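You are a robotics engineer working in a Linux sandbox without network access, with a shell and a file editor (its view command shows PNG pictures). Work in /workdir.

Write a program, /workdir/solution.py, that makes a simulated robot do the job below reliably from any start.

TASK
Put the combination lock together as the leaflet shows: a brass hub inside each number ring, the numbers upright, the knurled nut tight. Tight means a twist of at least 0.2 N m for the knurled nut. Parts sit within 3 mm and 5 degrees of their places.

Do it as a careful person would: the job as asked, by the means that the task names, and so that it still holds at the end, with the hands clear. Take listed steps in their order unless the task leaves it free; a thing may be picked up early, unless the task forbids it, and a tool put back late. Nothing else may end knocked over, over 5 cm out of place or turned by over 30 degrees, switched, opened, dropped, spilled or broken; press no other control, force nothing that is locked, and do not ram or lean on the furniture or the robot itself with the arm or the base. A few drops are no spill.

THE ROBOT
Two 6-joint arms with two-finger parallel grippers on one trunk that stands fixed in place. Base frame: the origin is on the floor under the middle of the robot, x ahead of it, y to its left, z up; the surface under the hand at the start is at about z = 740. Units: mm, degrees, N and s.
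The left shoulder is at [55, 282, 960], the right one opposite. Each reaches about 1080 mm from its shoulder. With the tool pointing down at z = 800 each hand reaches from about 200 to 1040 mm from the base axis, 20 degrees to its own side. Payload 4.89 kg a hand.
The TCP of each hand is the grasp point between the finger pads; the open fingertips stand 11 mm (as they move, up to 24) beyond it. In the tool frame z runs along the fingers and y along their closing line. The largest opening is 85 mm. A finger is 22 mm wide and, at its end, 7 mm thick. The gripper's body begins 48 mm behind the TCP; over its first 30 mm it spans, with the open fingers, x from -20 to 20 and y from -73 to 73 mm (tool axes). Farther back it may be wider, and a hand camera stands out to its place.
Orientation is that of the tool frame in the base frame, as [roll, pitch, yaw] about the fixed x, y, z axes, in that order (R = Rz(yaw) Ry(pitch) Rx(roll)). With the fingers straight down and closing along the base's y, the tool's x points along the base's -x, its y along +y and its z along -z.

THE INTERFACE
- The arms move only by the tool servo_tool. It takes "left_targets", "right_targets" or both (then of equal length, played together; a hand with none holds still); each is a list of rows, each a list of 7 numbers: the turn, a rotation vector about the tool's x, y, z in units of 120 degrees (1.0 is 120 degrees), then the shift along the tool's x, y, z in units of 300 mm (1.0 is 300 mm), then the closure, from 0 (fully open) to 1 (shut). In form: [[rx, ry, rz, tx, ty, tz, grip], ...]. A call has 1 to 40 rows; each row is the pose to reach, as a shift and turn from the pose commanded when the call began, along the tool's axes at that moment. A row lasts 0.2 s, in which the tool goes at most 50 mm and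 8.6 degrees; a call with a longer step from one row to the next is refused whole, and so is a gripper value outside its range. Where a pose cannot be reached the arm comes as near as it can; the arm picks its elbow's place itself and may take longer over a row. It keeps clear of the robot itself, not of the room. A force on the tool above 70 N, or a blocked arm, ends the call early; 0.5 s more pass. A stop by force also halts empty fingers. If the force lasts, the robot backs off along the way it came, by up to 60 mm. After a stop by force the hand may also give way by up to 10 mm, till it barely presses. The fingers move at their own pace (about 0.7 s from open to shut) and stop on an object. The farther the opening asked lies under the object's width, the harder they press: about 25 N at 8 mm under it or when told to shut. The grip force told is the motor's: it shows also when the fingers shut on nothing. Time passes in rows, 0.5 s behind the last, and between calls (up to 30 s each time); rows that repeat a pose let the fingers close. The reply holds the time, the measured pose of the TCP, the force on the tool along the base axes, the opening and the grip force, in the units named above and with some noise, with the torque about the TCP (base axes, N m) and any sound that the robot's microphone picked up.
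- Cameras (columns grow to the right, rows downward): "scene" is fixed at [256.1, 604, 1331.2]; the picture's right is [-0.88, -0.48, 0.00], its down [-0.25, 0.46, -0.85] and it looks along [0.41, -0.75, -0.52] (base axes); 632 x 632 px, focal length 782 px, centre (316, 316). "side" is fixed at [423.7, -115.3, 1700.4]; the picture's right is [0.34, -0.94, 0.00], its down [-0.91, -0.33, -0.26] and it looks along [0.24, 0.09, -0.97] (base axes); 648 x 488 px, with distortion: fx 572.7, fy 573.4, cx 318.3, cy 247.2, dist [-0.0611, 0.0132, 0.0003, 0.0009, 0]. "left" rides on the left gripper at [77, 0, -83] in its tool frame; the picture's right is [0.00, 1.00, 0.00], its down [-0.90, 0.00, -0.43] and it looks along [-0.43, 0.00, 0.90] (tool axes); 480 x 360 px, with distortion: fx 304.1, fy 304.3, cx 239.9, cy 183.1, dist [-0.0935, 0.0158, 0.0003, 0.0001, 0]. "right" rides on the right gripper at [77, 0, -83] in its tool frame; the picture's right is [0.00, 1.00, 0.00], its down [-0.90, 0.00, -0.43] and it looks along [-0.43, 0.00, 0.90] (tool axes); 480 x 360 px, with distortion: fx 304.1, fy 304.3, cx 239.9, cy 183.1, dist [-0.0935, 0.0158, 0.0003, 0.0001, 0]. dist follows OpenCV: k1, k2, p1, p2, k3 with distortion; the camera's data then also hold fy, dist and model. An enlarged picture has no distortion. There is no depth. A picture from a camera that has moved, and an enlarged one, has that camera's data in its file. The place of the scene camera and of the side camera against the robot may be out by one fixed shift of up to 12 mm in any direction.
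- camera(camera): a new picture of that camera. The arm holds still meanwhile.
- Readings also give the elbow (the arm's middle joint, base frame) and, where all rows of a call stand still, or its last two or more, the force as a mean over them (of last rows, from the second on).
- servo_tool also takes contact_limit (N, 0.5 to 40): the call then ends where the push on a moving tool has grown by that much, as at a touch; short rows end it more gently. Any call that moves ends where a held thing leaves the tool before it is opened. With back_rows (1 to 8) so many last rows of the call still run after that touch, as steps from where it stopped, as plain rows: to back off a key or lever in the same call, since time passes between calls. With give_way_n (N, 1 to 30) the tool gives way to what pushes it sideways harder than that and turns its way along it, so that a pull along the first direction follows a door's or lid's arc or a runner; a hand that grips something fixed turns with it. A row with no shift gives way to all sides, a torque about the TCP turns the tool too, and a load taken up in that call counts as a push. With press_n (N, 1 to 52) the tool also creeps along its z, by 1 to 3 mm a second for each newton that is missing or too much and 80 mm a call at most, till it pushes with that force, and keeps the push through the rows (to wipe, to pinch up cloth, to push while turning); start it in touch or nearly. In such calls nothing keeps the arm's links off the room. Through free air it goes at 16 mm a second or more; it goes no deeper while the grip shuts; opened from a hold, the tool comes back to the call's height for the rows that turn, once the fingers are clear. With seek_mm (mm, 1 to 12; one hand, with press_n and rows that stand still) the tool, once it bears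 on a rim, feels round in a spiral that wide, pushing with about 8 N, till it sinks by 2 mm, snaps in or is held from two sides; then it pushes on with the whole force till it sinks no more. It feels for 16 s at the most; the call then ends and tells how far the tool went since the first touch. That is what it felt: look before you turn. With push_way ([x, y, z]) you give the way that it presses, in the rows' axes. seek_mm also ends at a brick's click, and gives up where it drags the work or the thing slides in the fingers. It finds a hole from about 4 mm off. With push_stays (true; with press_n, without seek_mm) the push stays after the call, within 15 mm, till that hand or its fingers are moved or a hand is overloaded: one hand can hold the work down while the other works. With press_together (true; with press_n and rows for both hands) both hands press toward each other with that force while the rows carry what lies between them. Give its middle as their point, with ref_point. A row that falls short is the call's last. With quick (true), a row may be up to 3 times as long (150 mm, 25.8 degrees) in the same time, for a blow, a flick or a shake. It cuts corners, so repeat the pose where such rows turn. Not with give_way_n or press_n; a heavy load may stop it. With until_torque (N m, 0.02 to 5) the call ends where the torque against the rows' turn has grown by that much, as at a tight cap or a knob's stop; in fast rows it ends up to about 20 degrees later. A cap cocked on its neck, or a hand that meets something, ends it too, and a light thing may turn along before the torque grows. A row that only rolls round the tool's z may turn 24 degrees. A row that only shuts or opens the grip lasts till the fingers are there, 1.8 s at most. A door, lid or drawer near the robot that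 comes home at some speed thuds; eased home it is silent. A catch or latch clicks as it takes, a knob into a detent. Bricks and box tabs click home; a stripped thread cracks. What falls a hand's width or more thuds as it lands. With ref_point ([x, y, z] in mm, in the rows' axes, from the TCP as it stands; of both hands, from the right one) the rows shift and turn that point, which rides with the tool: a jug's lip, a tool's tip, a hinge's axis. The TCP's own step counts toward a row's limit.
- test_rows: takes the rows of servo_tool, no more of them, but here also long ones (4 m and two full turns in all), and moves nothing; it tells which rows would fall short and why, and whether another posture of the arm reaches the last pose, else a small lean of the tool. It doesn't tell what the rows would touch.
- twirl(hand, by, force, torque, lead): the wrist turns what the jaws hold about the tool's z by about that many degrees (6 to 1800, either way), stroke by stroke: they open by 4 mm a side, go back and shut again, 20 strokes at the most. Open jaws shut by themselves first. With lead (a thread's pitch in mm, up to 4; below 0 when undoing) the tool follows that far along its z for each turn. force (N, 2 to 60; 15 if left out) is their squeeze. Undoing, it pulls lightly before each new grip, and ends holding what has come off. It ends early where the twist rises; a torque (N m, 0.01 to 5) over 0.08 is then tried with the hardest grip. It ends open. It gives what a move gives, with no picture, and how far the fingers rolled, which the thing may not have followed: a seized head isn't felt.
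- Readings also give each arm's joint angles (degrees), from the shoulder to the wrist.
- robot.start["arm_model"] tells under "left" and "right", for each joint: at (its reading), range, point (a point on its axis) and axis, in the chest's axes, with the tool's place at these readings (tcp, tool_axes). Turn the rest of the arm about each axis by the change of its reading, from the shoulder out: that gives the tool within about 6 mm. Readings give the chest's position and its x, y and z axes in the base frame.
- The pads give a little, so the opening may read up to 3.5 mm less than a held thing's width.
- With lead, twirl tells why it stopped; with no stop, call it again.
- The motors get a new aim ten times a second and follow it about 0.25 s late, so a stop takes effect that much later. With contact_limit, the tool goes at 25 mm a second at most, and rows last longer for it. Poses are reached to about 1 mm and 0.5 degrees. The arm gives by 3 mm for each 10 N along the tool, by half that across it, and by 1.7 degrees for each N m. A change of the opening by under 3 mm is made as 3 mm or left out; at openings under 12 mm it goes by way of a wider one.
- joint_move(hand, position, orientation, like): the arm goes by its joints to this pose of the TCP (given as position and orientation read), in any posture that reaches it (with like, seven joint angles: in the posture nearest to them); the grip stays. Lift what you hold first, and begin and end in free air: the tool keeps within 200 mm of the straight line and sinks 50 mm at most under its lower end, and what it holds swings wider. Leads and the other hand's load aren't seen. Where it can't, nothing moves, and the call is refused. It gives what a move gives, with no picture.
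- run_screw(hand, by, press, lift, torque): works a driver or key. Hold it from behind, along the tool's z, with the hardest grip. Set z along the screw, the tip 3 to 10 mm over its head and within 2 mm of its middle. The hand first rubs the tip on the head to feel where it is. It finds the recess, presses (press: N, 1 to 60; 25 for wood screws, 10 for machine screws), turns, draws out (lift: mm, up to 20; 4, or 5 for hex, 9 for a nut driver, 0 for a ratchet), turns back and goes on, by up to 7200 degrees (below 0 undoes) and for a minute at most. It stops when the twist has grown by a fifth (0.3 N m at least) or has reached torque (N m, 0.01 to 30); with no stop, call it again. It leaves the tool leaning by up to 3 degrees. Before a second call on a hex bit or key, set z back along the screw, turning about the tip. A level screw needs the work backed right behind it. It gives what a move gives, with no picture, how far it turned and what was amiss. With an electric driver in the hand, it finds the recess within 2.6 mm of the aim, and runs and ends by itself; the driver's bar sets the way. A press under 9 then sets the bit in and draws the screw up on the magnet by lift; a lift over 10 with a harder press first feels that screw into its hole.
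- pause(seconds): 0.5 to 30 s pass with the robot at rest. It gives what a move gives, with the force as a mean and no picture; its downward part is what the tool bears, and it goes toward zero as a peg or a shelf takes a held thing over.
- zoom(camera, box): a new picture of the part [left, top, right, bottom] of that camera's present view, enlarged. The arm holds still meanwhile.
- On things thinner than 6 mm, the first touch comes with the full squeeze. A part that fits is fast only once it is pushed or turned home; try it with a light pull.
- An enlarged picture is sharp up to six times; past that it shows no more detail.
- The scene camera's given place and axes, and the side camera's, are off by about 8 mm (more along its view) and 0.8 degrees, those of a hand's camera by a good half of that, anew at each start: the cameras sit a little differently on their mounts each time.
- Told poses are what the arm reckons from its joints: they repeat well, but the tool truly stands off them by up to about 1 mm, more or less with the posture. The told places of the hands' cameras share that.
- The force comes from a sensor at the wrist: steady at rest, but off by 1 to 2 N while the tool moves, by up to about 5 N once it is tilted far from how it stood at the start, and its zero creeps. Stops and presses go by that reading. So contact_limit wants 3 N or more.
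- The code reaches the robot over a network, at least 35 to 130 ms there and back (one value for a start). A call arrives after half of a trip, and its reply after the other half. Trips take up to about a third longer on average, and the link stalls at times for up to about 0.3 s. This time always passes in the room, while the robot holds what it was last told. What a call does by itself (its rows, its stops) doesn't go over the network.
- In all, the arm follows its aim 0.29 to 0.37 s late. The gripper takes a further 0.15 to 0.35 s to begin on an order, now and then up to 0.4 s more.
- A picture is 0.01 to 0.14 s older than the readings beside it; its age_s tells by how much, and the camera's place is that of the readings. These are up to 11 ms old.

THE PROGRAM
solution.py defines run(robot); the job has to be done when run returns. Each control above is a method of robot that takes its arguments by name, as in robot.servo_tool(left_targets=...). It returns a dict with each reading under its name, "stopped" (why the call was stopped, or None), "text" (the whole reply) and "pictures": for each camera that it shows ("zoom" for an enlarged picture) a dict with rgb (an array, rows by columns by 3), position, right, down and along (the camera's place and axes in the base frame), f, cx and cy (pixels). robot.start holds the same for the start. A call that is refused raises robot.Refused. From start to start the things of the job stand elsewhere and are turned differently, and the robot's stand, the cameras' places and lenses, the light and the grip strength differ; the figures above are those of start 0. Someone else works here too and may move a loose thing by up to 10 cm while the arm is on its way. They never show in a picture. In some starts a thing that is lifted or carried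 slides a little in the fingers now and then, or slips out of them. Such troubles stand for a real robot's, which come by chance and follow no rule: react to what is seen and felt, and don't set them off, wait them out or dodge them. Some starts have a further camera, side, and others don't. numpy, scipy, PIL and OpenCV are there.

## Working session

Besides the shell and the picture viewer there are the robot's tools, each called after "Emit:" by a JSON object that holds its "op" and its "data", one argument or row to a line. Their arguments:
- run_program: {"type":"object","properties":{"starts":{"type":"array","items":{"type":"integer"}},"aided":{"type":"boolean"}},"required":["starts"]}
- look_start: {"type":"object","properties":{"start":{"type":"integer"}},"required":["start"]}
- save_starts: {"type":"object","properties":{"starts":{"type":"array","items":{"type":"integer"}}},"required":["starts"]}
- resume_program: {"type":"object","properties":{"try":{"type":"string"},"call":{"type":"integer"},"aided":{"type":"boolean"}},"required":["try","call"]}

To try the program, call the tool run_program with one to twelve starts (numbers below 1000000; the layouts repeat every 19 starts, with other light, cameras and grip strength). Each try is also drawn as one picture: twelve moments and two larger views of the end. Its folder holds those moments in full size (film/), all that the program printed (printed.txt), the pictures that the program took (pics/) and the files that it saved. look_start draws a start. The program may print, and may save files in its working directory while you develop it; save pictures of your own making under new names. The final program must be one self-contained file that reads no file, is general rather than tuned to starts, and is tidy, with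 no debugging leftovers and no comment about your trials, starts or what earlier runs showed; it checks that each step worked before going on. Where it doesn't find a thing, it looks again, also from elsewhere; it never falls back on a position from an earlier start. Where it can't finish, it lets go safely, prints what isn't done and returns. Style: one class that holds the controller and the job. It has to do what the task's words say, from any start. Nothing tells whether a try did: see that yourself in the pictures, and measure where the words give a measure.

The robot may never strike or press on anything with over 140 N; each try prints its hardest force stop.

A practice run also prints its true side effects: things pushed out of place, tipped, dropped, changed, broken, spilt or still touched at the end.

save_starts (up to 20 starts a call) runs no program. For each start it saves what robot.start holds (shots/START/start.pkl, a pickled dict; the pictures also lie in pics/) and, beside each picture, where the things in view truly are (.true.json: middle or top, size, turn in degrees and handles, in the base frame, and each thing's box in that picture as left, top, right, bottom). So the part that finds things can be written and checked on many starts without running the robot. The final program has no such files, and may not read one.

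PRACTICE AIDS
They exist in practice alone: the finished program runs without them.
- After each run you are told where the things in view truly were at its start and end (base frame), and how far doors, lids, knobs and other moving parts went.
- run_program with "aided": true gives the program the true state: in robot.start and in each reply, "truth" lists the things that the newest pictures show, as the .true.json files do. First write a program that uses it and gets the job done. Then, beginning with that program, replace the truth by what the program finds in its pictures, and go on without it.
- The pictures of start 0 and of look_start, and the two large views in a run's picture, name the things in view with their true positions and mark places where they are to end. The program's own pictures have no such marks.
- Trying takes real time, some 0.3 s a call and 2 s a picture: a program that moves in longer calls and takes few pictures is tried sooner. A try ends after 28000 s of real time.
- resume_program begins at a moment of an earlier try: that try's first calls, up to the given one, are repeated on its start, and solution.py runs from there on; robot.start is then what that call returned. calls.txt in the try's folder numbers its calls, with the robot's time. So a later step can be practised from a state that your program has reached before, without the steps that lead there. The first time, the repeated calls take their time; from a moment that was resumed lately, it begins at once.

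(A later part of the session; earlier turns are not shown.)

Emit:
{"op": "run_program", "data": {
  "starts": [0,2,4,7,8,10,13,15]
}}

```text
start 0: the program ran to its end; ended at 1657 s after 558 calls; force stops 0; side effects: none; picture: runs/024_start0/film.png
truly, at the start (base frame, mm): brass hub middle [805.0, -19.0, 745.0], turned -74.0 degrees; number ring middle [645.0, 185.0, 754.0], turned -41.0 degrees; brass hub middle [702.0, -71.0, 754.0], turned -19.0 degrees; number ring middle [685.0, 79.0, 754.0], turned -57.0 degrees; brass hub middle [808.0, 51.0, 745.0], turned -92.0 degrees; number ring middle [794.0, -137.0, 745.0], turned 99.0 degrees; brass hub middle [712.0, -157.0, 754.0], turned -31.0 degrees; number ring middle [782.0, 167.0, 751.0], turned 147.0 degrees; thrust washer middle [570.0, 55.0, 759.0], turned -90.0 degrees; end collar middle [558.0, 151.0, 755.0], turned -2.0 degrees; knurled nut middle [448.0, -92.0, 747.0], turned -149.0 degrees; yellow t-shirt middle [723.0, -471.0, 772.0], its own corners (two of the hem, then the upper outer ends) [[644.0, -475.0, 741.0], [716.0, -467.0, 741.0], [772.0, -569.0, 741.0], [668.0, -394.0, 741.0]], the middle of its top edge [807.0, -493.0, 745.0], 20% lying open; lock barrel middle [665.0, -20.0, 808.0], turned -90.0 degrees; lock board middle [650.0, -20.0, 757.0], turned -90.0 degrees; lock leaflet middle [935.0, -48.0, 873.0], turned -90.0 degrees
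truly, at the end (base frame, mm): brass hub middle [650.0, -20.0, 804.0], turned -65.0 degrees; number ring middle [650.0, -20.0, 804.0], turned -41.0 degrees; brass hub middle [650.0, -20.0, 815.0], turned -10.0 degrees; number ring middle [653.0, 44.0, 754.0], turned -165.0 degrees; brass hub middle [650.0, -20.0, 826.0], turned 30.0 degrees; number ring middle [649.0, -20.0, 815.0], turned 99.0 degrees; brass hub middle [643.0, 24.0, 760.0], turned -21.0 degrees; number ring middle [650.0, -20.0, 826.0], turned 150.0 degrees; thrust washer middle [570.0, 55.0, 759.0], turned -90.0 degrees; end collar middle [558.0, 151.0, 755.0], turned -2.0 degrees; knurled nut middle [448.0, -92.0, 747.0], turned -149.0 degrees; lock barrel middle [665.0, -20.0, 808.0], turned -90.0 degrees; yellow t-shirt middle [723.0, -471.0, 772.0], its own corners (two of the hem, then the upper outer ends) [[644.0, -475.0, 741.0], [716.0, -467.0, 741.0], [772.0, -569.0, 741.0], [668.0, -394.0, 741.0]], the middle of its top edge [807.0, -493.0, 745.0], 20% lying open; lock board middle [650.0, -20.0, 757.0], turned -90.0 degrees; new gear middle [590.0, -750.0, 767.0], turned -90.0 degrees
Trouble: injected.
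Trouble: injected.
Trouble: injected.
Trouble: injected.
Trouble: the hub was hemmed in and was dragged clear.
Trouble: the hub was hemmed in and was dragged clear.
Trouble: the hub was hemmed in and was dragged clear.
Trouble: the hub was hemmed in and was dragged clear.
Trouble: no hub was found that can be gripped.
TIME UP

start 2: the program ran to its end; ended at 1401 s after 584 calls; force stops 0; side effects: none; picture: runs/024_start2/film.png
truly, at the start (base frame, mm): brass hub middle [758.0, 42.0, 754.0], turned -80.0 degrees; number ring middle [636.0, 331.0, 754.0], turned -178.0 degrees; brass hub middle [613.0, 188.0, 754.0], turned 33.0 degrees; number ring middle [778.0, 359.0, 752.0], turned -20.0 degrees; brass hub middle [624.0, -17.0, 754.0], turned 64.0 degrees; number ring middle [688.0, 263.0, 754.0], turned 30.0 degrees; brass hub middle [716.0, 75.0, 754.0], turned -54.0 degrees; number ring middle [739.0, 184.0, 754.0], turned 94.0 degrees; thrust washer middle [570.0, 205.0, 759.0], turned -90.0 degrees; end collar middle [454.0, 90.0, 746.0], turned 16.0 degrees; knurled nut middle [458.0, 253.0, 747.0], turned -168.0 degrees; yellow t-shirt middle [723.0, -321.0, 772.0], its own corners (two of the hem, then the upper outer ends) [[644.0, -325.0, 741.0], [716.0, -317.0, 741.0], [772.0, -419.0, 741.0], [668.0, -244.0, 741.0]], the middle of its top edge [807.0, -343.0, 745.0], 20% lying open; lock barrel middle [665.0, 130.0, 808.0], turned -90.0 degrees; lock board middle [650.0, 130.0, 757.0], turned -90.0 degrees; lock leaflet middle [924.0, 105.0, 873.0], turned -93.0 degrees
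truly, at the end (base frame, mm): brass hub middle [650.0, 130.0, 826.0], turned 68.0 degrees; number ring middle [651.0, 130.0, 815.0], turned -174.0 degrees; brass hub middle [650.0, 130.0, 837.0], turned 23.0 degrees; number ring middle [649.0, 130.0, 837.0], turned -17.0 degrees; brass hub middle [650.0, 130.0, 804.0], turned 67.0 degrees; number ring middle [650.0, 130.0, 826.0], turned -154.0 degrees; brass hub middle [650.0, 130.0, 815.0], turned -66.0 degrees; number ring middle [651.0, 130.0, 804.0], turned 96.0 degrees; thrust washer middle [650.0, 130.0, 844.0], turned -49.0 degrees; end collar middle [650.0, 130.0, 851.0], turned 25.0 degrees; knurled nut middle [650.0, 130.0, 864.0], turned 176.0 degrees; new gear middle [590.0, -600.0, 767.0], turned -90.0 degrees; yellow t-shirt middle [723.0, -321.0, 772.0], its own corners (two of the hem, then the upper outer ends) [[644.0, -325.0, 741.0], [716.0, -317.0, 741.0], [772.0, -419.0, 741.0], [668.0, -244.0, 741.0]], the middle of its top edge [807.0, -343.0, 745.0], 20% lying open; scrap tray middle [730.0, -560.0, 752.0], turned -90.0 degrees
Trouble: injected.
Trouble: injected.
Trouble: injected.
Trouble: stopped in row 7 (left hand): the held thing left the tool; the commanded pose is now the measured one.
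Trouble: stopped in row 4 (left hand): the held thing left the tool; the commanded pose is now the measured one.
Trouble: injected.
Trouble: injected.
Trouble: the washer is no longer where it was.
Trouble: injected.
Trouble: the washer lay too flat to be gripped and was dragged to the board's edge.
Trouble: the washer lay too flat to be gripped and was dragged to the board's edge.
Trouble: the fingers missed the washer.
Trouble: the fingers missed the washer.
Trouble: stopped in row 8 (left hand): the held thing left the tool; the commanded pose is now the measured one.
Trouble: injected.
Trouble: injected.
The lock is put together and the nut is tight.

start 4: the program ran to its end; ended at 1929 s after 691 calls; force stops 0; side effects: none; picture: runs/024_start4/film.png
truly, at the start (base frame, mm): brass hub middle [722.0, 196.0, 754.0], turned 143.0 degrees; number ring middle [799.0, 7.0, 754.0], turned 2.0 degrees; brass hub middle [730.0, -34.0, 754.0], turned 96.0 degrees; number ring middle [843.0, 109.0, 745.0], turned -73.0 degrees; brass hub middle [854.0, 316.0, 745.0], turned 13.0 degrees; number ring middle [804.0, 173.0, 754.0], turned 20.0 degrees; brass hub middle [756.0, 64.0, 754.0], turned 84.0 degrees; number ring middle [679.0, 355.0, 754.0], turned 144.0 degrees; thrust washer middle [620.0, 205.0, 759.0], turned -90.0 degrees; end collar middle [616.0, -118.0, 755.0], turned 78.0 degrees; knurled nut middle [515.0, 285.0, 747.0], turned 123.0 degrees; lock barrel middle [715.0, 130.0, 808.0], turned -90.0 degrees; lock board middle [700.0, 130.0, 757.0], turned -90.0 degrees
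truly, at the end (base frame, mm): brass hub middle [700.0, 130.0, 815.0], turned -160.0 degrees; number ring middle [700.0, 130.0, 826.0], turned 57.0 degrees; brass hub middle [700.0, 130.0, 826.0], turned 175.0 degrees; number ring middle [700.0, 129.0, 815.0], turned -68.0 degrees; brass hub middle [700.0, 130.0, 837.0], turned 45.0 degrees; number ring middle [700.0, 130.0, 837.0], turned 22.0 degrees; brass hub middle [700.0, 130.0, 804.0], turned 83.0 degrees; number ring middle [700.0, 130.0, 804.0], turned 144.0 degrees; thrust washer middle [700.0, 130.0, 844.0], turned -67.0 degrees; end collar middle [700.0, 130.0, 851.0], turned -113.0 degrees; knurled nut middle [515.0, 285.0, 747.0], turned 123.0 degrees; lock barrel middle [714.0, 130.0, 808.0], turned -90.0 degrees; lock board middle [700.0, 130.0, 757.0], turned -90.0 degrees; lock leaflet middle [984.0, 130.0, 873.0], turned -90.0 degrees; new gear middle [640.0, -600.0, 767.0], turned -90.0 degrees
Trouble: injected.
Trouble: injected.
Trouble: injected.
Trouble: the hub was hemmed in and was dragged clear.
Trouble: the hub was hemmed in and was dragged clear.
Trouble: the hub was hemmed in and was dragged clear.
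Trouble: the hub was hemmed in and was dragged clear.
Trouble: injected.
Trouble: stopped in row 6 (left hand): the held thing left the tool; the commanded pose is now the measured one.
Trouble: injected.
Trouble: injected.
Trouble: the washer lay too flat to be gripped and was dragged to the board's edge.
Trouble: the washer lay too flat to be gripped and was dragged to the board's edge.
Trouble: the washer lay too flat to be gripped and was dragged to the board's edge.
Trouble: the washer lay too flat to be gripped and was dragged to the board's edge.
Trouble: the washer lay too flat to be gripped and was dragged to the board's edge.
Trouble: the washer lay too flat to be gripped and was dragged to the board's edge.
Trouble: the washer lay too flat to be gripped and was dragged to the board's edge.
Trouble: the washer lay too flat to be gripped and was dragged to the board's edge.
Trouble: the washer lay too flat to be gripped and was dragged to the board's edge.
Trouble: the washer lay too flat to be gripped and was dragged to the board's edge.
Trouble: the washer lay too flat to be gripped and was dragged to the board's edge.
Trouble: the washer lay too flat to be gripped and was dragged to the board's edge.
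Trouble: injected.
TIME UP

start 7: the program ran to its end; ended at 1565 s after 470 calls; force stops 0; side effects: none; picture: runs/024_start7/film.png
truly, at the start (base frame, mm): brass hub middle [900.0, -6.0, 745.0], turned 9.0 degrees; number ring middle [737.0, 129.0, 754.0], turned 87.0 degrees; brass hub middle [879.0, -81.0, 750.0], turned 38.0 degrees; number ring middle [822.0, 137.0, 754.0], turned -100.0 degrees; brass hub middle [823.0, 71.0, 754.0], turned 18.0 degrees; number ring middle [790.0, -33.0, 754.0], turned -57.0 degrees; brass hub middle [867.0, -152.0, 754.0], turned 30.0 degrees; number ring middle [711.0, 226.0, 754.0], turned 133.0 degrees; thrust washer middle [670.0, 105.0, 759.0], turned -90.0 degrees; end collar middle [565.0, -152.0, 746.0], turned 102.0 degrees; knurled nut middle [527.0, -52.0, 747.0], turned -46.0 degrees; lock barrel middle [765.0, 30.0, 808.0], turned -90.0 degrees; lock board middle [750.0, 30.0, 757.0], turned -90.0 degrees
truly, at the end (base frame, mm): brass hub middle [750.0, 30.0, 815.0], turned 24.0 degrees; number ring middle [763.0, -25.0, 760.0], turned -1.0 degrees; brass hub middle [803.0, -14.0, 754.0], turned 34.0 degrees; number ring middle [751.0, 30.0, 804.0], turned -99.0 degrees; brass hub middle [806.0, 28.0, 759.0], turned 63.0 degrees; number ring middle [789.0, -36.0, 754.0], turned -60.0 degrees; brass hub middle [750.0, 30.0, 804.0], turned 24.0 degrees; number ring middle [750.0, 30.0, 815.0], turned 134.0 degrees; thrust washer middle [670.0, 105.0, 759.0], turned -90.0 degrees; end collar middle [565.0, -152.0, 746.0], turned 102.0 degrees; knurled nut middle [527.0, -52.0, 747.0], turned -46.0 degrees; lock barrel middle [765.0, 30.0, 808.0], turned -90.0 degrees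; lock board middle [750.0, 30.0, 757.0], turned -90.0 degrees; lock leaflet middle [1031.0, 55.0, 873.0], turned -89.0 degrees
Trouble: injected.
Trouble: injected.
Trouble: injected.
Trouble: injected.
Trouble: the hub was hemmed in and was dragged clear.
TIME UP

start 8: the program ran to its end; ended at 1753 s after 630 calls; force stops 0; side effects: none; picture: runs/024_start8/film.png
truly, at the start (base frame, mm): brass hub middle [723.0, 97.0, 754.0], turned 118.0 degrees; number ring middle [778.0, 199.0, 751.0], turned -22.0 degrees; brass hub middle [803.0, -136.0, 745.0], turned 157.0 degrees; number ring middle [680.0, -55.0, 754.0], turned 88.0 degrees; brass hub middle [702.0, 195.0, 754.0], turned 131.0 degrees; number ring middle [761.0, -43.0, 754.0], turned 49.0 degrees; brass hub middle [639.0, -122.0, 754.0], turned -34.0 degrees; number ring middle [613.0, 205.0, 754.0], turned -149.0 degrees; thrust washer middle [570.0, 105.0, 759.0], turned -90.0 degrees; end collar middle [458.0, 50.0, 746.0], turned -55.0 degrees; knurled nut middle [562.0, -224.0, 756.0], turned -164.0 degrees; yellow t-shirt middle [723.0, -420.0, 772.0], its own corners (two of the hem, then the upper outer ends) [[644.0, -425.0, 741.0], [716.0, -416.0, 741.0], [772.0, -519.0, 741.0], [668.0, -344.0, 741.0]], the middle of its top edge [807.0, -443.0, 745.0], 20% lying open; lock barrel middle [665.0, 30.0, 808.0], turned -90.0 degrees; lock board middle [650.0, 30.0, 757.0], turned -90.0 degrees
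truly, at the end (base frame, mm): brass hub middle [650.0, 30.0, 826.0], turned 158.0 degrees; number ring middle [650.0, 30.0, 826.0], turned -23.0 degrees; brass hub middle [694.0, 15.0, 759.0], turned 119.0 degrees; number ring middle [651.0, 30.0, 815.0], turned 113.0 degrees; brass hub middle [650.0, 30.0, 815.0], turned 112.0 degrees; number ring middle [650.0, 31.0, 804.0], turned 49.0 degrees; brass hub middle [650.0, 30.0, 804.0], turned -23.0 degrees; number ring middle [712.0, 33.0, 754.0], turned -161.0 degrees; thrust washer middle [570.0, 105.0, 759.0], turned -90.0 degrees; end collar middle [458.0, 50.0, 746.0], turned -55.0 degrees; knurled nut middle [562.0, -224.0, 756.0], turned -164.0 degrees; lock barrel middle [665.0, 30.0, 808.0], turned -90.0 degrees; lock board middle [650.0, 30.0, 757.0], turned -90.0 degrees; new gear middle [590.0, -700.0, 767.0], turned -90.0 degrees; yellow t-shirt middle [723.0, -420.0, 772.0], its own corners (two of the hem, then the upper outer ends) [[644.0, -425.0, 741.0], [716.0, -416.0, 741.0], [772.0, -519.0, 741.0], [668.0, -344.0, 741.0]], the middle of its top edge [807.0, -443.0, 745.0], 20% lying open
Trouble: injected.
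Trouble: the hub is no longer where it was.
Trouble: injected.
Trouble: injected.
Trouble: injected.
Trouble: no hub was found that can be gripped.
Trouble: no hub was found that can be gripped.
TIME UP

start 10: the program ran to its end; ended at 1400 s after 379 calls; force stops 0; side effects: none; picture: runs/024_start10/film.png
truly, at the start (base frame, mm): brass hub middle [573.0, 155.0, 754.0], turned -85.0 degrees; number ring middle [561.0, 263.0, 754.0], turned -44.0 degrees; brass hub middle [700.0, -128.0, 754.0], turned 13.0 degrees; number ring middle [696.0, -15.0, 754.0], turned -174.0 degrees; brass hub middle [627.0, -93.0, 754.0], turned 89.0 degrees; number ring middle [747.0, 201.0, 745.0], turned -87.0 degrees; brass hub middle [614.0, -141.0, 754.0], turned 152.0 degrees; number ring middle [725.0, 144.0, 753.0], turned 81.0 degrees; thrust washer middle [520.0, 155.0, 759.0], turned -90.0 degrees; end collar middle [425.0, 107.0, 746.0], turned 99.0 degrees; knurled nut middle [474.0, -138.0, 753.0], turned 68.0 degrees; yellow t-shirt middle [673.0, -371.0, 772.0], its own corners (two of the hem, then the upper outer ends) [[594.0, -375.0, 741.0], [666.0, -367.0, 741.0], [722.0, -469.0, 741.0], [618.0, -294.0, 741.0]], the middle of its top edge [757.0, -393.0, 745.0], 20% lying open; lock barrel middle [615.0, 80.0, 808.0], turned -90.0 degrees; lock board middle [600.0, 80.0, 757.0], turned -90.0 degrees
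truly, at the end (base frame, mm): brass hub middle [600.0, 80.0, 815.0], turned -68.0 degrees; number ring middle [658.0, 43.0, 754.0], turned -43.0 degrees; brass hub middle [618.0, 30.0, 754.0], turned 120.0 degrees; number ring middle [601.0, 80.0, 815.0], turned -174.0 degrees; brass hub middle [600.0, 80.0, 804.0], turned 89.0 degrees; number ring middle [600.0, 80.0, 804.0], turned -98.0 degrees; brass hub middle [600.0, 80.0, 826.0], turned -4.0 degrees; number ring middle [600.0, 79.0, 826.0], turned 80.0 degrees; thrust washer middle [520.0, 155.0, 759.0], turned -90.0 degrees; end collar middle [425.0, 107.0, 746.0], turned 99.0 degrees; knurled nut middle [474.0, -138.0, 753.0], turned 68.0 degrees; new gear middle [540.0, -650.0, 767.0], turned -90.0 degrees; yellow t-shirt middle [673.0, -371.0, 772.0], its own corners (two of the hem, then the upper outer ends) [[594.0, -375.0, 741.0], [666.0, -367.0, 741.0], [722.0, -469.0, 741.0], [618.0, -294.0, 741.0]], the middle of its top edge [757.0, -393.0, 745.0], 20% lying open; scrap tray middle [680.0, -610.0, 752.0], turned -90.0 degrees
Trouble: injected.
Trouble: injected.
Trouble: injected.
Trouble: injected.
Trouble: injected.
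Trouble: the hub is hemmed in.
Trouble: the hub is hemmed in.
Trouble: the hub is hemmed in.
Trouble: the hub is hemmed in.
Trouble: the hub is hemmed in.
Trouble: the hub is hemmed in.
Trouble: the hub is hemmed in.
Trouble: the hub is hemmed in.
Trouble: the hub is hemmed in.
Trouble: the hub is hemmed in.
Trouble: the hub is hemmed in.
Trouble: the hub is hemmed in.
Trouble: the hub is hemmed in.
Trouble: the hub is hemmed in.
Trouble: the hub is hemmed in.
Not done. Still to be put on: hub, ring, washer, collar, nut

start 13: the program ran to its end; ended at 1673 s after 533 calls; force stops 0; side effects: none; picture: runs/024_start13/film.png
truly, at the start (base frame, mm): brass hub middle [602.0, -142.0, 754.0], turned -31.0 degrees; number ring middle [707.0, 201.0, 754.0], turned -99.0 degrees; brass hub middle [728.0, -196.0, 750.0], turned 64.0 degrees; number ring middle [687.0, 52.0, 754.0], turned 39.0 degrees; brass hub middle [709.0, -16.0, 754.0], turned -10.0 degrees; number ring middle [626.0, 109.0, 754.0], turned -3.0 degrees; brass hub middle [623.0, -186.0, 754.0], turned -132.0 degrees; number ring middle [734.0, 128.0, 750.0], turned -143.0 degrees; thrust washer middle [520.0, 105.0, 759.0], turned -90.0 degrees; end collar middle [538.0, 224.0, 755.0], turned -147.0 degrees; knurled nut middle [536.0, -38.0, 756.0], turned -116.0 degrees; yellow t-shirt middle [673.0, -421.0, 772.0], its own corners (two of the hem, then the upper outer ends) [[594.0, -425.0, 741.0], [666.0, -417.0, 741.0], [722.0, -519.0, 741.0], [618.0, -344.0, 741.0]], the middle of its top edge [757.0, -443.0, 745.0], 20% lying open; scrap tray middle [680.0, -660.0, 752.0], turned -90.0 degrees; lock barrel middle [615.0, 30.0, 808.0], turned -90.0 degrees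; new gear middle [540.0, -700.0, 767.0], turned -90.0 degrees; lock leaflet middle [875.0, 78.0, 873.0], turned -90.0 degrees
truly, at the end (base frame, mm): brass hub middle [600.0, 30.0, 804.0], turned -23.0 degrees; number ring middle [600.0, 30.0, 815.0], turned -79.0 degrees; brass hub middle [648.0, 20.0, 759.0], turned 99.0 degrees; number ring middle [600.0, 30.0, 804.0], turned 50.0 degrees; brass hub middle [658.0, -1.0, 754.0], turned -79.0 degrees; number ring middle [657.0, -11.0, 761.0], turned -25.0 degrees; brass hub middle [600.0, 30.0, 815.0], turned 23.0 degrees; number ring middle [734.0, 128.0, 750.0], turned -143.0 degrees; thrust washer middle [520.0, 105.0, 759.0], turned -90.0 degrees; end collar middle [538.0, 224.0, 755.0], turned -147.0 degrees; knurled nut middle [536.0, -38.0, 756.0], turned -116.0 degrees; yellow t-shirt middle [673.0, -421.0, 772.0], its own corners (two of the hem, then the upper outer ends) [[594.0, -425.0, 741.0], [666.0, -417.0, 741.0], [722.0, -519.0, 741.0], [618.0, -344.0, 741.0]], the middle of its top edge [757.0, -443.0, 745.0], 20% lying open
Trouble: injected.
Trouble: stopped in row 5 (left hand): the held thing left the tool; the commanded pose is now the measured one.
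Trouble: injected.
Trouble: injected.
Trouble: the fingers met something beside the hub.
Trouble: stopped in row 5 (left hand): the held thing left the tool; the commanded pose is now the measured one.
Trouble: stopped in row 5 (left hand): the held thing left the tool; the commanded pose is now the measured one.
Trouble: stopped in row 5 (right hand): the held thing left the tool; the commanded pose is now the measured one.
Trouble: injected.
TIME UP

start 15: the program ran to its end; ended at 1634 s after 551 calls; force stops 0; side effects: none; picture: runs/024_start15/film.png
truly, at the start (base frame, mm): brass hub middle [763.0, -34.0, 754.0], turned -50.0 degrees; number ring middle [676.0, 192.0, 754.0], turned -167.0 degrees; brass hub middle [724.0, 14.0, 754.0], turned 93.0 degrees; number ring middle [798.0, 215.0, 745.0], turned 60.0 degrees; brass hub middle [683.0, 71.0, 754.0], turned -126.0 degrees; number ring middle [743.0, 79.0, 754.0], turned -117.0 degrees; brass hub middle [650.0, -94.0, 754.0], turned -65.0 degrees; number ring middle [713.0, 318.0, 754.0], turned 32.0 degrees; thrust washer middle [570.0, 205.0, 759.0], turned -90.0 degrees; end collar middle [447.0, 66.0, 746.0], turned -132.0 degrees; knurled nut middle [558.0, 280.0, 756.0], turned 120.0 degrees; lock barrel middle [665.0, 130.0, 808.0], turned -90.0 degrees; lock board middle [650.0, 130.0, 757.0], turned -90.0 degrees; yellow t-shirt middle [723.0, -321.0, 772.0], its own corners (two of the hem, then the upper outer ends) [[644.0, -325.0, 741.0], [716.0, -317.0, 741.0], [772.0, -419.0, 741.0], [668.0, -244.0, 741.0]], the middle of its top edge [807.0, -343.0, 745.0], 20% lying open; lock leaflet middle [934.0, 130.0, 873.0], turned -90.0 degrees
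truly, at the end (base frame, mm): brass hub middle [695.0, 121.0, 759.0], turned -75.0 degrees; number ring middle [650.0, 130.0, 826.0], turned 94.0 degrees; brass hub middle [651.0, 130.0, 804.0], turned 94.0 degrees; number ring middle [651.0, 130.0, 804.0], turned 61.0 degrees; brass hub middle [650.0, 130.0, 815.0], turned 156.0 degrees; number ring middle [650.0, 130.0, 815.0], turned -68.0 degrees; brass hub middle [650.0, 130.0, 826.0], turned 11.0 degrees; number ring middle [719.0, 11.0, 766.0], turned 91.0 degrees; thrust washer middle [570.0, 205.0, 759.0], turned -90.0 degrees; end collar middle [447.0, 66.0, 746.0], turned -132.0 degrees; knurled nut middle [558.0, 280.0, 756.0], turned 120.0 degrees; yellow t-shirt middle [723.0, -321.0, 772.0], its own corners (two of the hem, then the upper outer ends) [[644.0, -325.0, 741.0], [716.0, -317.0, 741.0], [772.0, -419.0, 741.0], [668.0, -244.0, 741.0]], the middle of its top edge [807.0, -343.0, 745.0], 20% lying open
Trouble: injected.
Trouble: injected.
Trouble: injected.
Trouble: the hub was hemmed in and was dragged clear.
Trouble: the hub was hemmed in and was dragged clear.
Trouble: injected.
Trouble: the hub was hemmed in and was dragged clear.
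Trouble: no hub was found that can be gripped.
TIME UP
```

```bash
cd /workdir; for n in 4 2; do echo "== $n"; grep -E -A12 "DRAG washer" runs/024_start$n/log.txt | grep -E "DRAG|servo_tool|ID examine|ID none" | cut -c1-210 | head -24; done
```

```text
== 4
[443|1190s|2888] DRAG washer [58.99 12.21] [0.01 0.03 1.  ] ('left', array([58.99, 27.21]), array([67.01,  0.  ,  0.  ]))
[447|1214s|2899]    servo_tool left [758.4, 158.3, 774.7] [180.0, -0.1, -120.4] F [-0.2, -0.4, 0.9] M [0.06, -0.03, 0.02] gap 0.0 ['stopped in row 9 (left hand): the force on the tool changed '] 
[449|1216s|2901]    servo_tool left [761.6, 157.9, 774.8] [-179.9, -0.1, -120.3] F [1.0, 0.7, 2.7] M [-0.01, 0.03, 0.01] gap 0.0 ['stopped in row 3 (left hand): the force on the tool changed '] 
[453|1223s|2925] ID none examine z143 [825.19 142.68 751.37]
[463|1268s|3077] DRAG washer [61.27 12.  ] [-0. -0.  1.] ('left', array([61.27, 21.  ]), array([64.73,  0.  ,  0.  ]))
[467|1292s|3090]    servo_tool left [760.9, 151.5, 774.7] [-179.9, 0.2, -120.2] F [-0.4, -0.4, 0.7] M [0.08, -0.06, 0.03] gap 0.0 ['stopped in row 8 (left hand): the force on the tool changed '] 
[469|1295s|3092]    servo_tool left [764.6, 151.1, 774.7] [-179.9, 0.2, -120.2] F [0.7, -0.4, 2.3] M [0.1, -0.06, 0.01] gap 0.0 ['stopped in row 3 (left hand): the force on the tool changed '] 
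[473|1302s|3121] ID none examine z148 [825.19 142.47 751.22]
[479|1330s|3230] DRAG washer [61.68 12.19] [-0.  0.  1.] ('left', array([61.68, 21.19]), array([64.32,  0.  ,  0.  ]))
[483|1354s|3242]    servo_tool left [761.0, 152.0, 774.6] [180.0, 0.0, -120.1] F [0.1, 0.1, 0.8] M [0.01, 0.01, 0.03] gap 0.0 ['stopped in row 8 (left hand): the force on the tool changed '] 
[485|1357s|3246]    servo_tool left [776.9, 152.3, 774.7] [180.0, 0.0, -120.1] F [0.5, -0.3, 0.0] M [0.08, 0.07, 0.01] gap 0.0 ['stopped in row 6 (left hand): the force on the tool changed '] 
[489|1364s|3276] ID none examine z152 [825.19 142.66 751.07]
[495|1388s|3358] DRAG washer [68.15 12.24] [-0. -0.  1.] ('left', array([62.15, 21.24]), array([57.85,  0.  ,  0.  ]))
[499|1409s|3368]    servo_tool left [761.1, 151.7, 774.6] [-179.8, 0.1, -120.2] F [-0.4, -0.3, 1.6] M [0.05, -0.07, 0.02] gap 0.0 ['stopped in row 8 (left hand): the force on the tool changed '] 
[501|1412s|3370]    servo_tool left [780.0, 151.6, 774.7] [-179.8, 0.1, -120.2] F [1.3, -0.6, 2.2] M [0.05, 0.06, 0.0] gap 0.0 ['stopped in row 6 (left hand): the force on the tool changed '] 
[505|1419s|3402] ID none examine z156 [825.19 142.71 750.91]
[511|1440s|3457] DRAG washer [75.6  12.37] [0. 0. 1.] ('left', array([66.6 , 12.37]), array([50.4,  0. ,  0. ]))
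[515|1456s|3465]    servo_tool left [766.0, 142.6, 774.6] [-180.0, -0.1, 150.2] F [0.0, 0.0, 1.8] M [0.02, 0.01, 0.02] gap 0.0 ['stopped in row 8 (left hand): the force on the tool changed '] 
[517|1458s|3467]    servo_tool left [768.6, 142.7, 774.8] [179.9, 0.0, 150.2] F [0.8, -0.7, 1.7] M [0.12, -0.01, 0.03] gap 0.0 ['stopped in row 3 (left hand): the force on the tool changed '] 
[521|1464s|3499] ID none examine z160 [825.19 142.84 750.7 ]
[527|1485s|3551] DRAG washer [75.44 12.37] [ 0. -0.  1.] ('left', array([66.44, 18.37]), array([50.56,  0.  ,  0.  ]))
[531|1502s|3561]    servo_tool left [765.1, 148.7, 774.7] [-179.9, 0.2, -120.0] F [0.2, -0.4, 1.3] M [0.07, 0.0, 0.04] gap 0.0 ['stopped in row 8 (left hand): the force on the tool changed '] 
[533|1506s|3563]    servo_tool left [783.7, 148.6, 774.6] [-179.8, 0.2, -120.0] F [1.5, -0.5, 3.0] M [0.09, 0.0, 0.02] gap 0.0 ['stopped in row 6 (left hand): the force on the tool changed '] 
[537|1513s|3594] ID none examine z164 [825.19 142.84 750.81]
== 2
[398|788s|1344] DRAG washer [-52.88 -23.81] [-0. -0.  1.] ('left', array([-49.9 , -35.82]), array([-73.12,  -0.13,   0.  ]))
[402|813s|1363]    servo_tool left [600.9, 94.5, 774.9] [-179.9, 0.0, -180.0] F [0.3, 0.0, 1.7] M [0.0, 0.04, 0.0] gap 0.0 ['stopped in row 8 (left hand): the force on the tool changed '] 
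[404|818s|1367]    servo_tool left [528.4, 94.6, 774.1] [-179.9, 0.1, -180.0] F [2.3, 0.2, 3.2] M [0.06, 0.06, -0.01] gap 0.0 [] None
[408|824s|1408] ID none examine z119 [525.05 106.   750.31]
[416|849s|1491] DRAG washer [-99.41 -23.27] [-0.  0.  1.] ('left', array([-90.41, -23.29]), array([-26.59,  -0.05,   0.  ]))
[420|867s|1513]    servo_tool left [560.8, 106.4, 774.8] [179.9, 0.1, -180.0] F [1.0, -0.2, 1.0] M [-0.01, 0.09, -0.04] gap 0.0 ['stopped in row 8 (left hand): the force on the tool changed '] 
[422|871s|1517]    servo_tool left [533.7, 107.1, 774.8] [179.9, 0.2, -180.0] F [2.2, 0.5, 3.0] M [0.02, 0.09, -0.02] gap 0.0 [] None
[426|876s|1524] ID examine washer z124 [537.24 106.43 750.94] d [12.2  -0.11  0.81] tilt [-0.07 -0.  ] score 0.78 1 0s left
[429|884s|1594] DRAG washer [-113.2   -23.72] [-0.  0.  1.] None
[431|901s|1614]    servo_tool left [537.8, 106.2, 771.6] [-179.9, -0.3, 180.0] F [0.5, -0.1, 1.7] M [0.08, -0.02, -0.03] gap 37.6 ['stopped in row 11 (left hand): the force on the tool changed'] 
[433|904s|1617]    servo_tool left [537.5, 105.6, 774.7] [-180.0, -0.1, -180.0] F [-1.3, -0.6, 7.9] M [0.01, 0.07, -0.03] gap 20.8 ['stopped in row 2 (left hand): the held thing left the tool; the commanded pos
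[443|924s|1695] DRAG washer [-113.24  -20.86] [ 0. -0.  1.] None
[445|938s|1707]    servo_tool left [538.5, 108.8, 771.6] [-180.0, -0.1, 150.1] F [0.3, 0.2, 0.7] M [-0.04, -0.01, -0.05] gap 37.2 ['stopped in row 12 (left hand): the force on the tool changed'] 
[457|963s|1799] DRAG washer [-113.47  -21.31] [-0.01  0.    1.  ] None
[459|978s|1813]    servo_tool left [538.2, 108.6, 771.4] [-179.9, 0.0, -150.0] F [0.3, 0.0, 1.3] M [0.02, 0.01, -0.02] gap 37.2 ['stopped in row 12 (left hand): the force on the tool changed'] 
[469|1001s|1832]    servo_tool left [652.2, 130.2, 870.8] [-179.8, 0.4, 179.7] F [0.4, -0.1, 0.3] M [0.0, 0.03, -0.03] gap 26.4 ['stopped in row 8 (left hand): the held thing left the tool; the commanded pose i
```

```bash
cd /workdir && for n in 0 4 7 15; do echo "== $n"; grep -E -A14 "DRAG hub" runs/024_start$n/log.txt | grep -E "DRAG|servo_tool|ID examine|ID none|CONFIRM" | cut -c1-200 | head -22; done
```

```text
== 0
[234|532s|1056] DRAG hub [-26.21  52.13] [ 0. -0.  1.] ('left', array([-41.19,  58.18]), array([-14.76,  83.71,   0.  ]))
[237|561s|1073]    servo_tool left [607.6, 37.7, 783.5] [179.9, 0.2, 150.0] F [-0.9, 0.4, 1.0] M [-0.01, -0.14, 0.05] gap 0.0 ['stopped in row 8 (left hand): the force on the tool changed '] 
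[239|566s|1076]    servo_tool left [593.0, 121.6, 782.7] [179.9, 0.2, 150.0] F [-0.5, -0.2, 0.2] M [0.06, -0.07, 0.02] gap 0.0 [] None
[243|572s|1106] ID none examine z83 [607.47 115.76 755.56]
[249|580s|1184] ID none identify z88 [649.86  61.52 751.04]
[252|597s|1216] ID none identify z90 [551.26  60.88 751.04]
[253|597s|1241] ID none identify z91 [618.76  56.45 751.04]
[257|616s|1290] ID none identify z93 [ 645.27 -371.22  751.04]
[265|633s|1348] ID none identify z98 [548.46  56.46 751.04]
[269|672s|1549] DRAG hub [-25.77  54.02] [ 0. -0.  1.] ('left', array([-40.75,  60.08]), array([-14.76,  83.71,   0.  ]))
[272|700s|1578]    servo_tool left [607.8, 39.6, 783.4] [-180.0, -0.1, 150.3] F [-0.5, -0.3, 1.3] M [0.06, -0.06, 0.04] gap 0.0 ['stopped in row 8 (left hand): the force on the tool changed '] 
[274|706s|1584]    servo_tool left [593.1, 123.3, 782.5] [-180.0, -0.1, 150.3] F [-0.2, -0.4, 0.7] M [0.08, -0.03, 0.03] gap 0.0 [] None
[278|712s|1610] ID none examine z101 [607.9  117.65 755.76]
[286|737s|1696] ID examine ring z107 [653.08  43.71 754.58] d [-0.93 -2.07 -3.18] tilt [ 0.13 -0.02] score 0.87 1 0s left
[289|741s|1729] ID none identify z109 [550.94  60.7  751.04]
[290|741s|1773] ID none identify z110 [615.61  55.33 751.04]
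[294|761s|1817] ID none identify z112 [ 645.94 -370.68  751.04]
[306|817s|2091] DRAG hub [-25.9   56.15] [ 0. -0.  1.] ('left', array([-40.89,  59.2 ]), array([-10.42,  59.09,   0.  ]))
[309|846s|2110]    servo_tool left [607.7, 38.7, 783.3] [-179.9, -0.1, 150.2] F [-0.9, 0.1, 0.8] M [0.02, -0.13, 0.04] gap 0.0 ['stopped in row 9 (left hand): the force on the tool changed '] 
[311|850s|2112]    servo_tool left [597.7, 97.6, 782.4] [-179.9, -0.1, 150.1] F [-0.2, 0.1, 0.5] M [0.02, -0.05, 0.02] gap 0.0 [] None
[315|856s|2139] ID none examine z120 [612.11  95.16 755.66]
[323|887s|2250] ID examine ring z126 [653.05  43.79 754.57] d [-0.57 -2.84 -4.66] tilt [0.11 0.05] score 0.88 1 0s left
== 4
[205|479s|982] DRAG hub [54.17 -8.89] [ 0.   -0.01  1.  ] ('left', array([63.17, -2.89]), array([40.,  0.,  0.]))
[208|506s|1003]    servo_tool left [763.1, 127.3, 783.8] [179.9, 0.0, -180.0] F [0.3, -0.6, 1.0] M [0.09, 0.04, 0.03] gap 0.0 ['stopped in row 9 (left hand): the force on the tool changed '] 
[210|509s|1007]    servo_tool left [786.5, 127.3, 783.4] [179.9, -0.5, -180.0] F [-0.3, 0.1, 1.0] M [0.04, 0.0, -0.03] gap 0.0 ['stopped in row 7 (left hand): the force on the tool changed '] 
[214|515s|1042] ID none examine z72 [793.56 121.22 756.32]
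[219|535s|1137] ID examine hub z75 [757.54 121.75 756.67] d [ 0.29 -0.87 -0.39] tilt [-0.01 -0.29] score 0.55 1 0s left
[221|562s|1243] ID examine hub z76 [751.95  95.9  759.01] d [-0.16 -0.12  0.01] tilt [-37.67 -52.33] score 0.55 1 0s left
[223|572s|1250] CONFIRM hub [751.95  95.9  759.01] True
[225|574s|1283] ID examine hub z78 [757.59 121.89 756.8 ] d [0.06 0.14 0.13] tilt [ 0.01 -0.25] score 0.55 1 0s left
[225|574s|1362] DRAG hub [ 52.56 -34.21] [-0.61 -0.79  0.01] ('left', array([ 52.56, -31.21]), array([ 30.64, -25.71,   0.  ]))
[228|606s|1381]    servo_tool left [752.0, 98.7, 792.1] [179.9, 0.2, -179.8] F [0.6, -0.8, 0.7] M [0.15, 0.06, 0.02] gap 0.0 ['stopped in row 7 (left hand): the force on the tool changed '] 
[230|610s|1384]    servo_tool left [782.2, 72.8, 791.2] [179.9, 0.2, -179.8] F [0.4, -0.4, 1.0] M [0.04, 0.04, 0.0] gap 0.0 [] None
[234|615s|1419] ID examine hub z79 [764.91  86.06 759.03] d [-17.68  15.88   0.02] tilt [-38.68 -51.31] score 0.61 1 0s left
[236|626s|1426] CONFIRM hub [764.91  86.06 759.03] True
[238|644s|1545] ID examine hub z81 [757.41 121.85 756.79] d [-0.19 -0.04 -0.01] tilt [-0.05 -0.11] score 0.54 1 0s left
[240|656s|1581] ID examine hub z82 [764.75  85.99 759.01] d [-0.15 -0.08 -0.02] tilt [-38.24 -51.76] score 0.48 1 0s left
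[242|665s|1588] CONFIRM hub [764.75  85.99 759.01] True
[242|665s|1667] DRAG hub [58.02 -8.26] [-0. -0.  1.] ('left', array([61.02, -8.26]), array([40.,  0.,  0.]))
[245|691s|1684]    servo_tool left [760.3, 121.5, 783.6] [180.0, -0.2, -179.9] F [0.3, -0.8, 0.7] M [0.14, 0.03, 0.0] gap 0.0 ['stopped in row 8 (left hand): the force on the tool changed '] 
[247|694s|1687]    servo_tool left [785.4, 122.0, 782.8] [179.9, -0.7, -179.9] F [0.2, -0.6, 0.1] M [0.11, 0.03, -0.01] gap 0.0 ['stopped in row 8 (left hand): the force on the tool changed '] 
[251|700s|1727] ID none examine z84 [797.41 121.85 756.79]
[256|721s|1814] ID examine hub z87 [757.2  121.19 757.07] d [ 0.08 -1.58 -1.56] tilt [-0.07 -0.15] score 0.54 1 0s left
[258|748s|1928] ID examine hub z88 [764.69  86.09 759.01] d [-0.06  0.1  -0.  ] tilt [-38.47 -51.53] score 0.49 1 0s left
== 7
[426|1381s|3913] DRAG hub [ 49.58 -41.19] [ 0. -0.  1.] ('right', array([ 55.6 , -35.21]), array([ 45.96, -38.57,   0.  ]))
[430|1412s|3929]    servo_tool right [806.1, -5.4, 784.6] [-179.9, 0.1, 150.2] F [0.3, -0.1, 1.3] M [0.0, 0.12, 0.01] gap 0.0 ['stopped in row 8 (right hand): the force on the tool changed'] 
[432|1416s|3932]    servo_tool right [822.6, -19.2, 784.5] [-179.9, -0.2, 150.1] F [0.4, 0.1, -0.4] M [-0.03, 0.06, -0.01] gap 0.0 ['stopped in row 7 (right hand): the force on the tool changed'] 
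[436|1422s|3954] ID none examine z208 [846.04 -49.51 754.77]
[443|1449s|4023] ID examine hub z212 [806.37  28.77 758.77] d [ 0.14 -0.14 -0.01] tilt [-63.31  26.68] score 0.49 1 0s left
[445|1460s|4028] CONFIRM hub [806.37  28.77 758.77] False
[448|1462s|4055] ID none identify z215 [648.31 107.47 751.23]
[449|1462s|4078] ID none identify z216 [703.83 114.65 751.23]
[454|1483s|4147] ID none identify z219 [ 746.53 -321.76  751.23]
== 15
[195|380s|647] DRAG hub [54.15 35.94] [0. 0. 1.] ('left', array([54.17, 41.94]), array([30.  , 51.96,  0.  ]))
[198|408s|675]    servo_tool left [704.6, 172.1, 783.8] [179.9, 0.2, -120.1] F [0.2, 0.6, 1.5] M [-0.09, 0.04, 0.03] gap 0.0 ['stopped in row 8 (left hand): the force on the tool changed '] 
[200|413s|680]    servo_tool left [734.4, 224.2, 782.6] [179.9, 0.2, -120.1] F [-0.8, 0.4, -0.4] M [-0.07, -0.14, 0.02] gap 0.0 [] None
[204|420s|705] ID none examine z67 [734.12 218.38 755.61]
[209|439s|792] ID examine hub z70 [710.09 184.03 758.96] d [-0.51 -0.74 -0.06] tilt [21.09 68.91] score 0.63 1 0s left
[211|449s|799] CONFIRM hub [710.09 184.03 758.96] True
[213|454s|841] ID examine hub z72 [728.52 157.14 758.95] d [-0.18 -0.08  0.  ] tilt [-56.15  33.85] score 0.54 1 0s left
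[219|476s|907] DRAG hub [78.52 26.58] [-0.83  0.56 -0.  ] ('left', array([78.49, 17.58]), array([14.76, 83.71,  0.  ]))
[222|487s|918]    servo_tool left [728.9, 148.1, 792.0] [-179.8, 0.0, -120.1] F [0.0, 0.7, 1.2] M [-0.08, 0.02, 0.03] gap 0.0 ['stopped in row 8 (left hand): the force on the tool changed '] 
[224|493s|922]    servo_tool left [744.0, 231.8, 790.8] [-179.8, 0.0, -120.1] F [0.1, 0.0, -1.0] M [-0.01, 0.0, 0.01] gap 0.0 [] None
[228|499s|954] ID none examine z76 [743.28 240.85 758.95]
[233|518s|1034] ID examine hub z79 [734.14 183.07 758.95] d [-0.14 -0.51  0.  ] tilt [73.71 16.28] score 0.57 1 0s left
[235|528s|1040] CONFIRM hub [734.14 183.07 758.95] True
[268|612s|1298] DRAG hub [60.16 53.48] [ 0.36  0.93 -0.  ] ('left', array([57.15, 50.5 ]), array([30.64, 25.71,  0.  ]))
[271|621s|1305]    servo_tool left [707.1, 180.8, 792.2] [-180.0, 0.1, 180.0] F [-0.2, 0.8, 1.0] M [-0.1, -0.03, 0.04] gap 0.0 ['stopped in row 9 (left hand): the force on the tool changed '] 
[273|624s|1308]    servo_tool left [737.6, 206.6, 790.9] [-180.0, 0.1, 180.0] F [-0.8, 0.4, -0.1] M [-0.07, -0.12, 0.03] gap 0.0 [] None
[277|630s|1314] ID examine hub z94 [722.75 197.39 755.44] d [-17.96 -12.3   -3.53] tilt [ 0.28 -0.06] score 0.81 1 0s left
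[280|632s|1349] ID none identify z96 [746.18 129.78 751.44]
[283|642s|1390] ID none identify z98 [548.45 208.86 751.44]
[286|652s|1428] ID none identify z100 [ 647.26 -222.11  751.44]
[293|667s|1476] ID none identify z104 [547.01 204.97 751.44]
[298|683s|1488]    servo_tool left [722.5, 197.0, 775.1] [179.9, 0.0, 180.0] F [0.0, 0.3, -0.2] M [-0.05, 0.0, 0.03] gap 30.0 [] None
```

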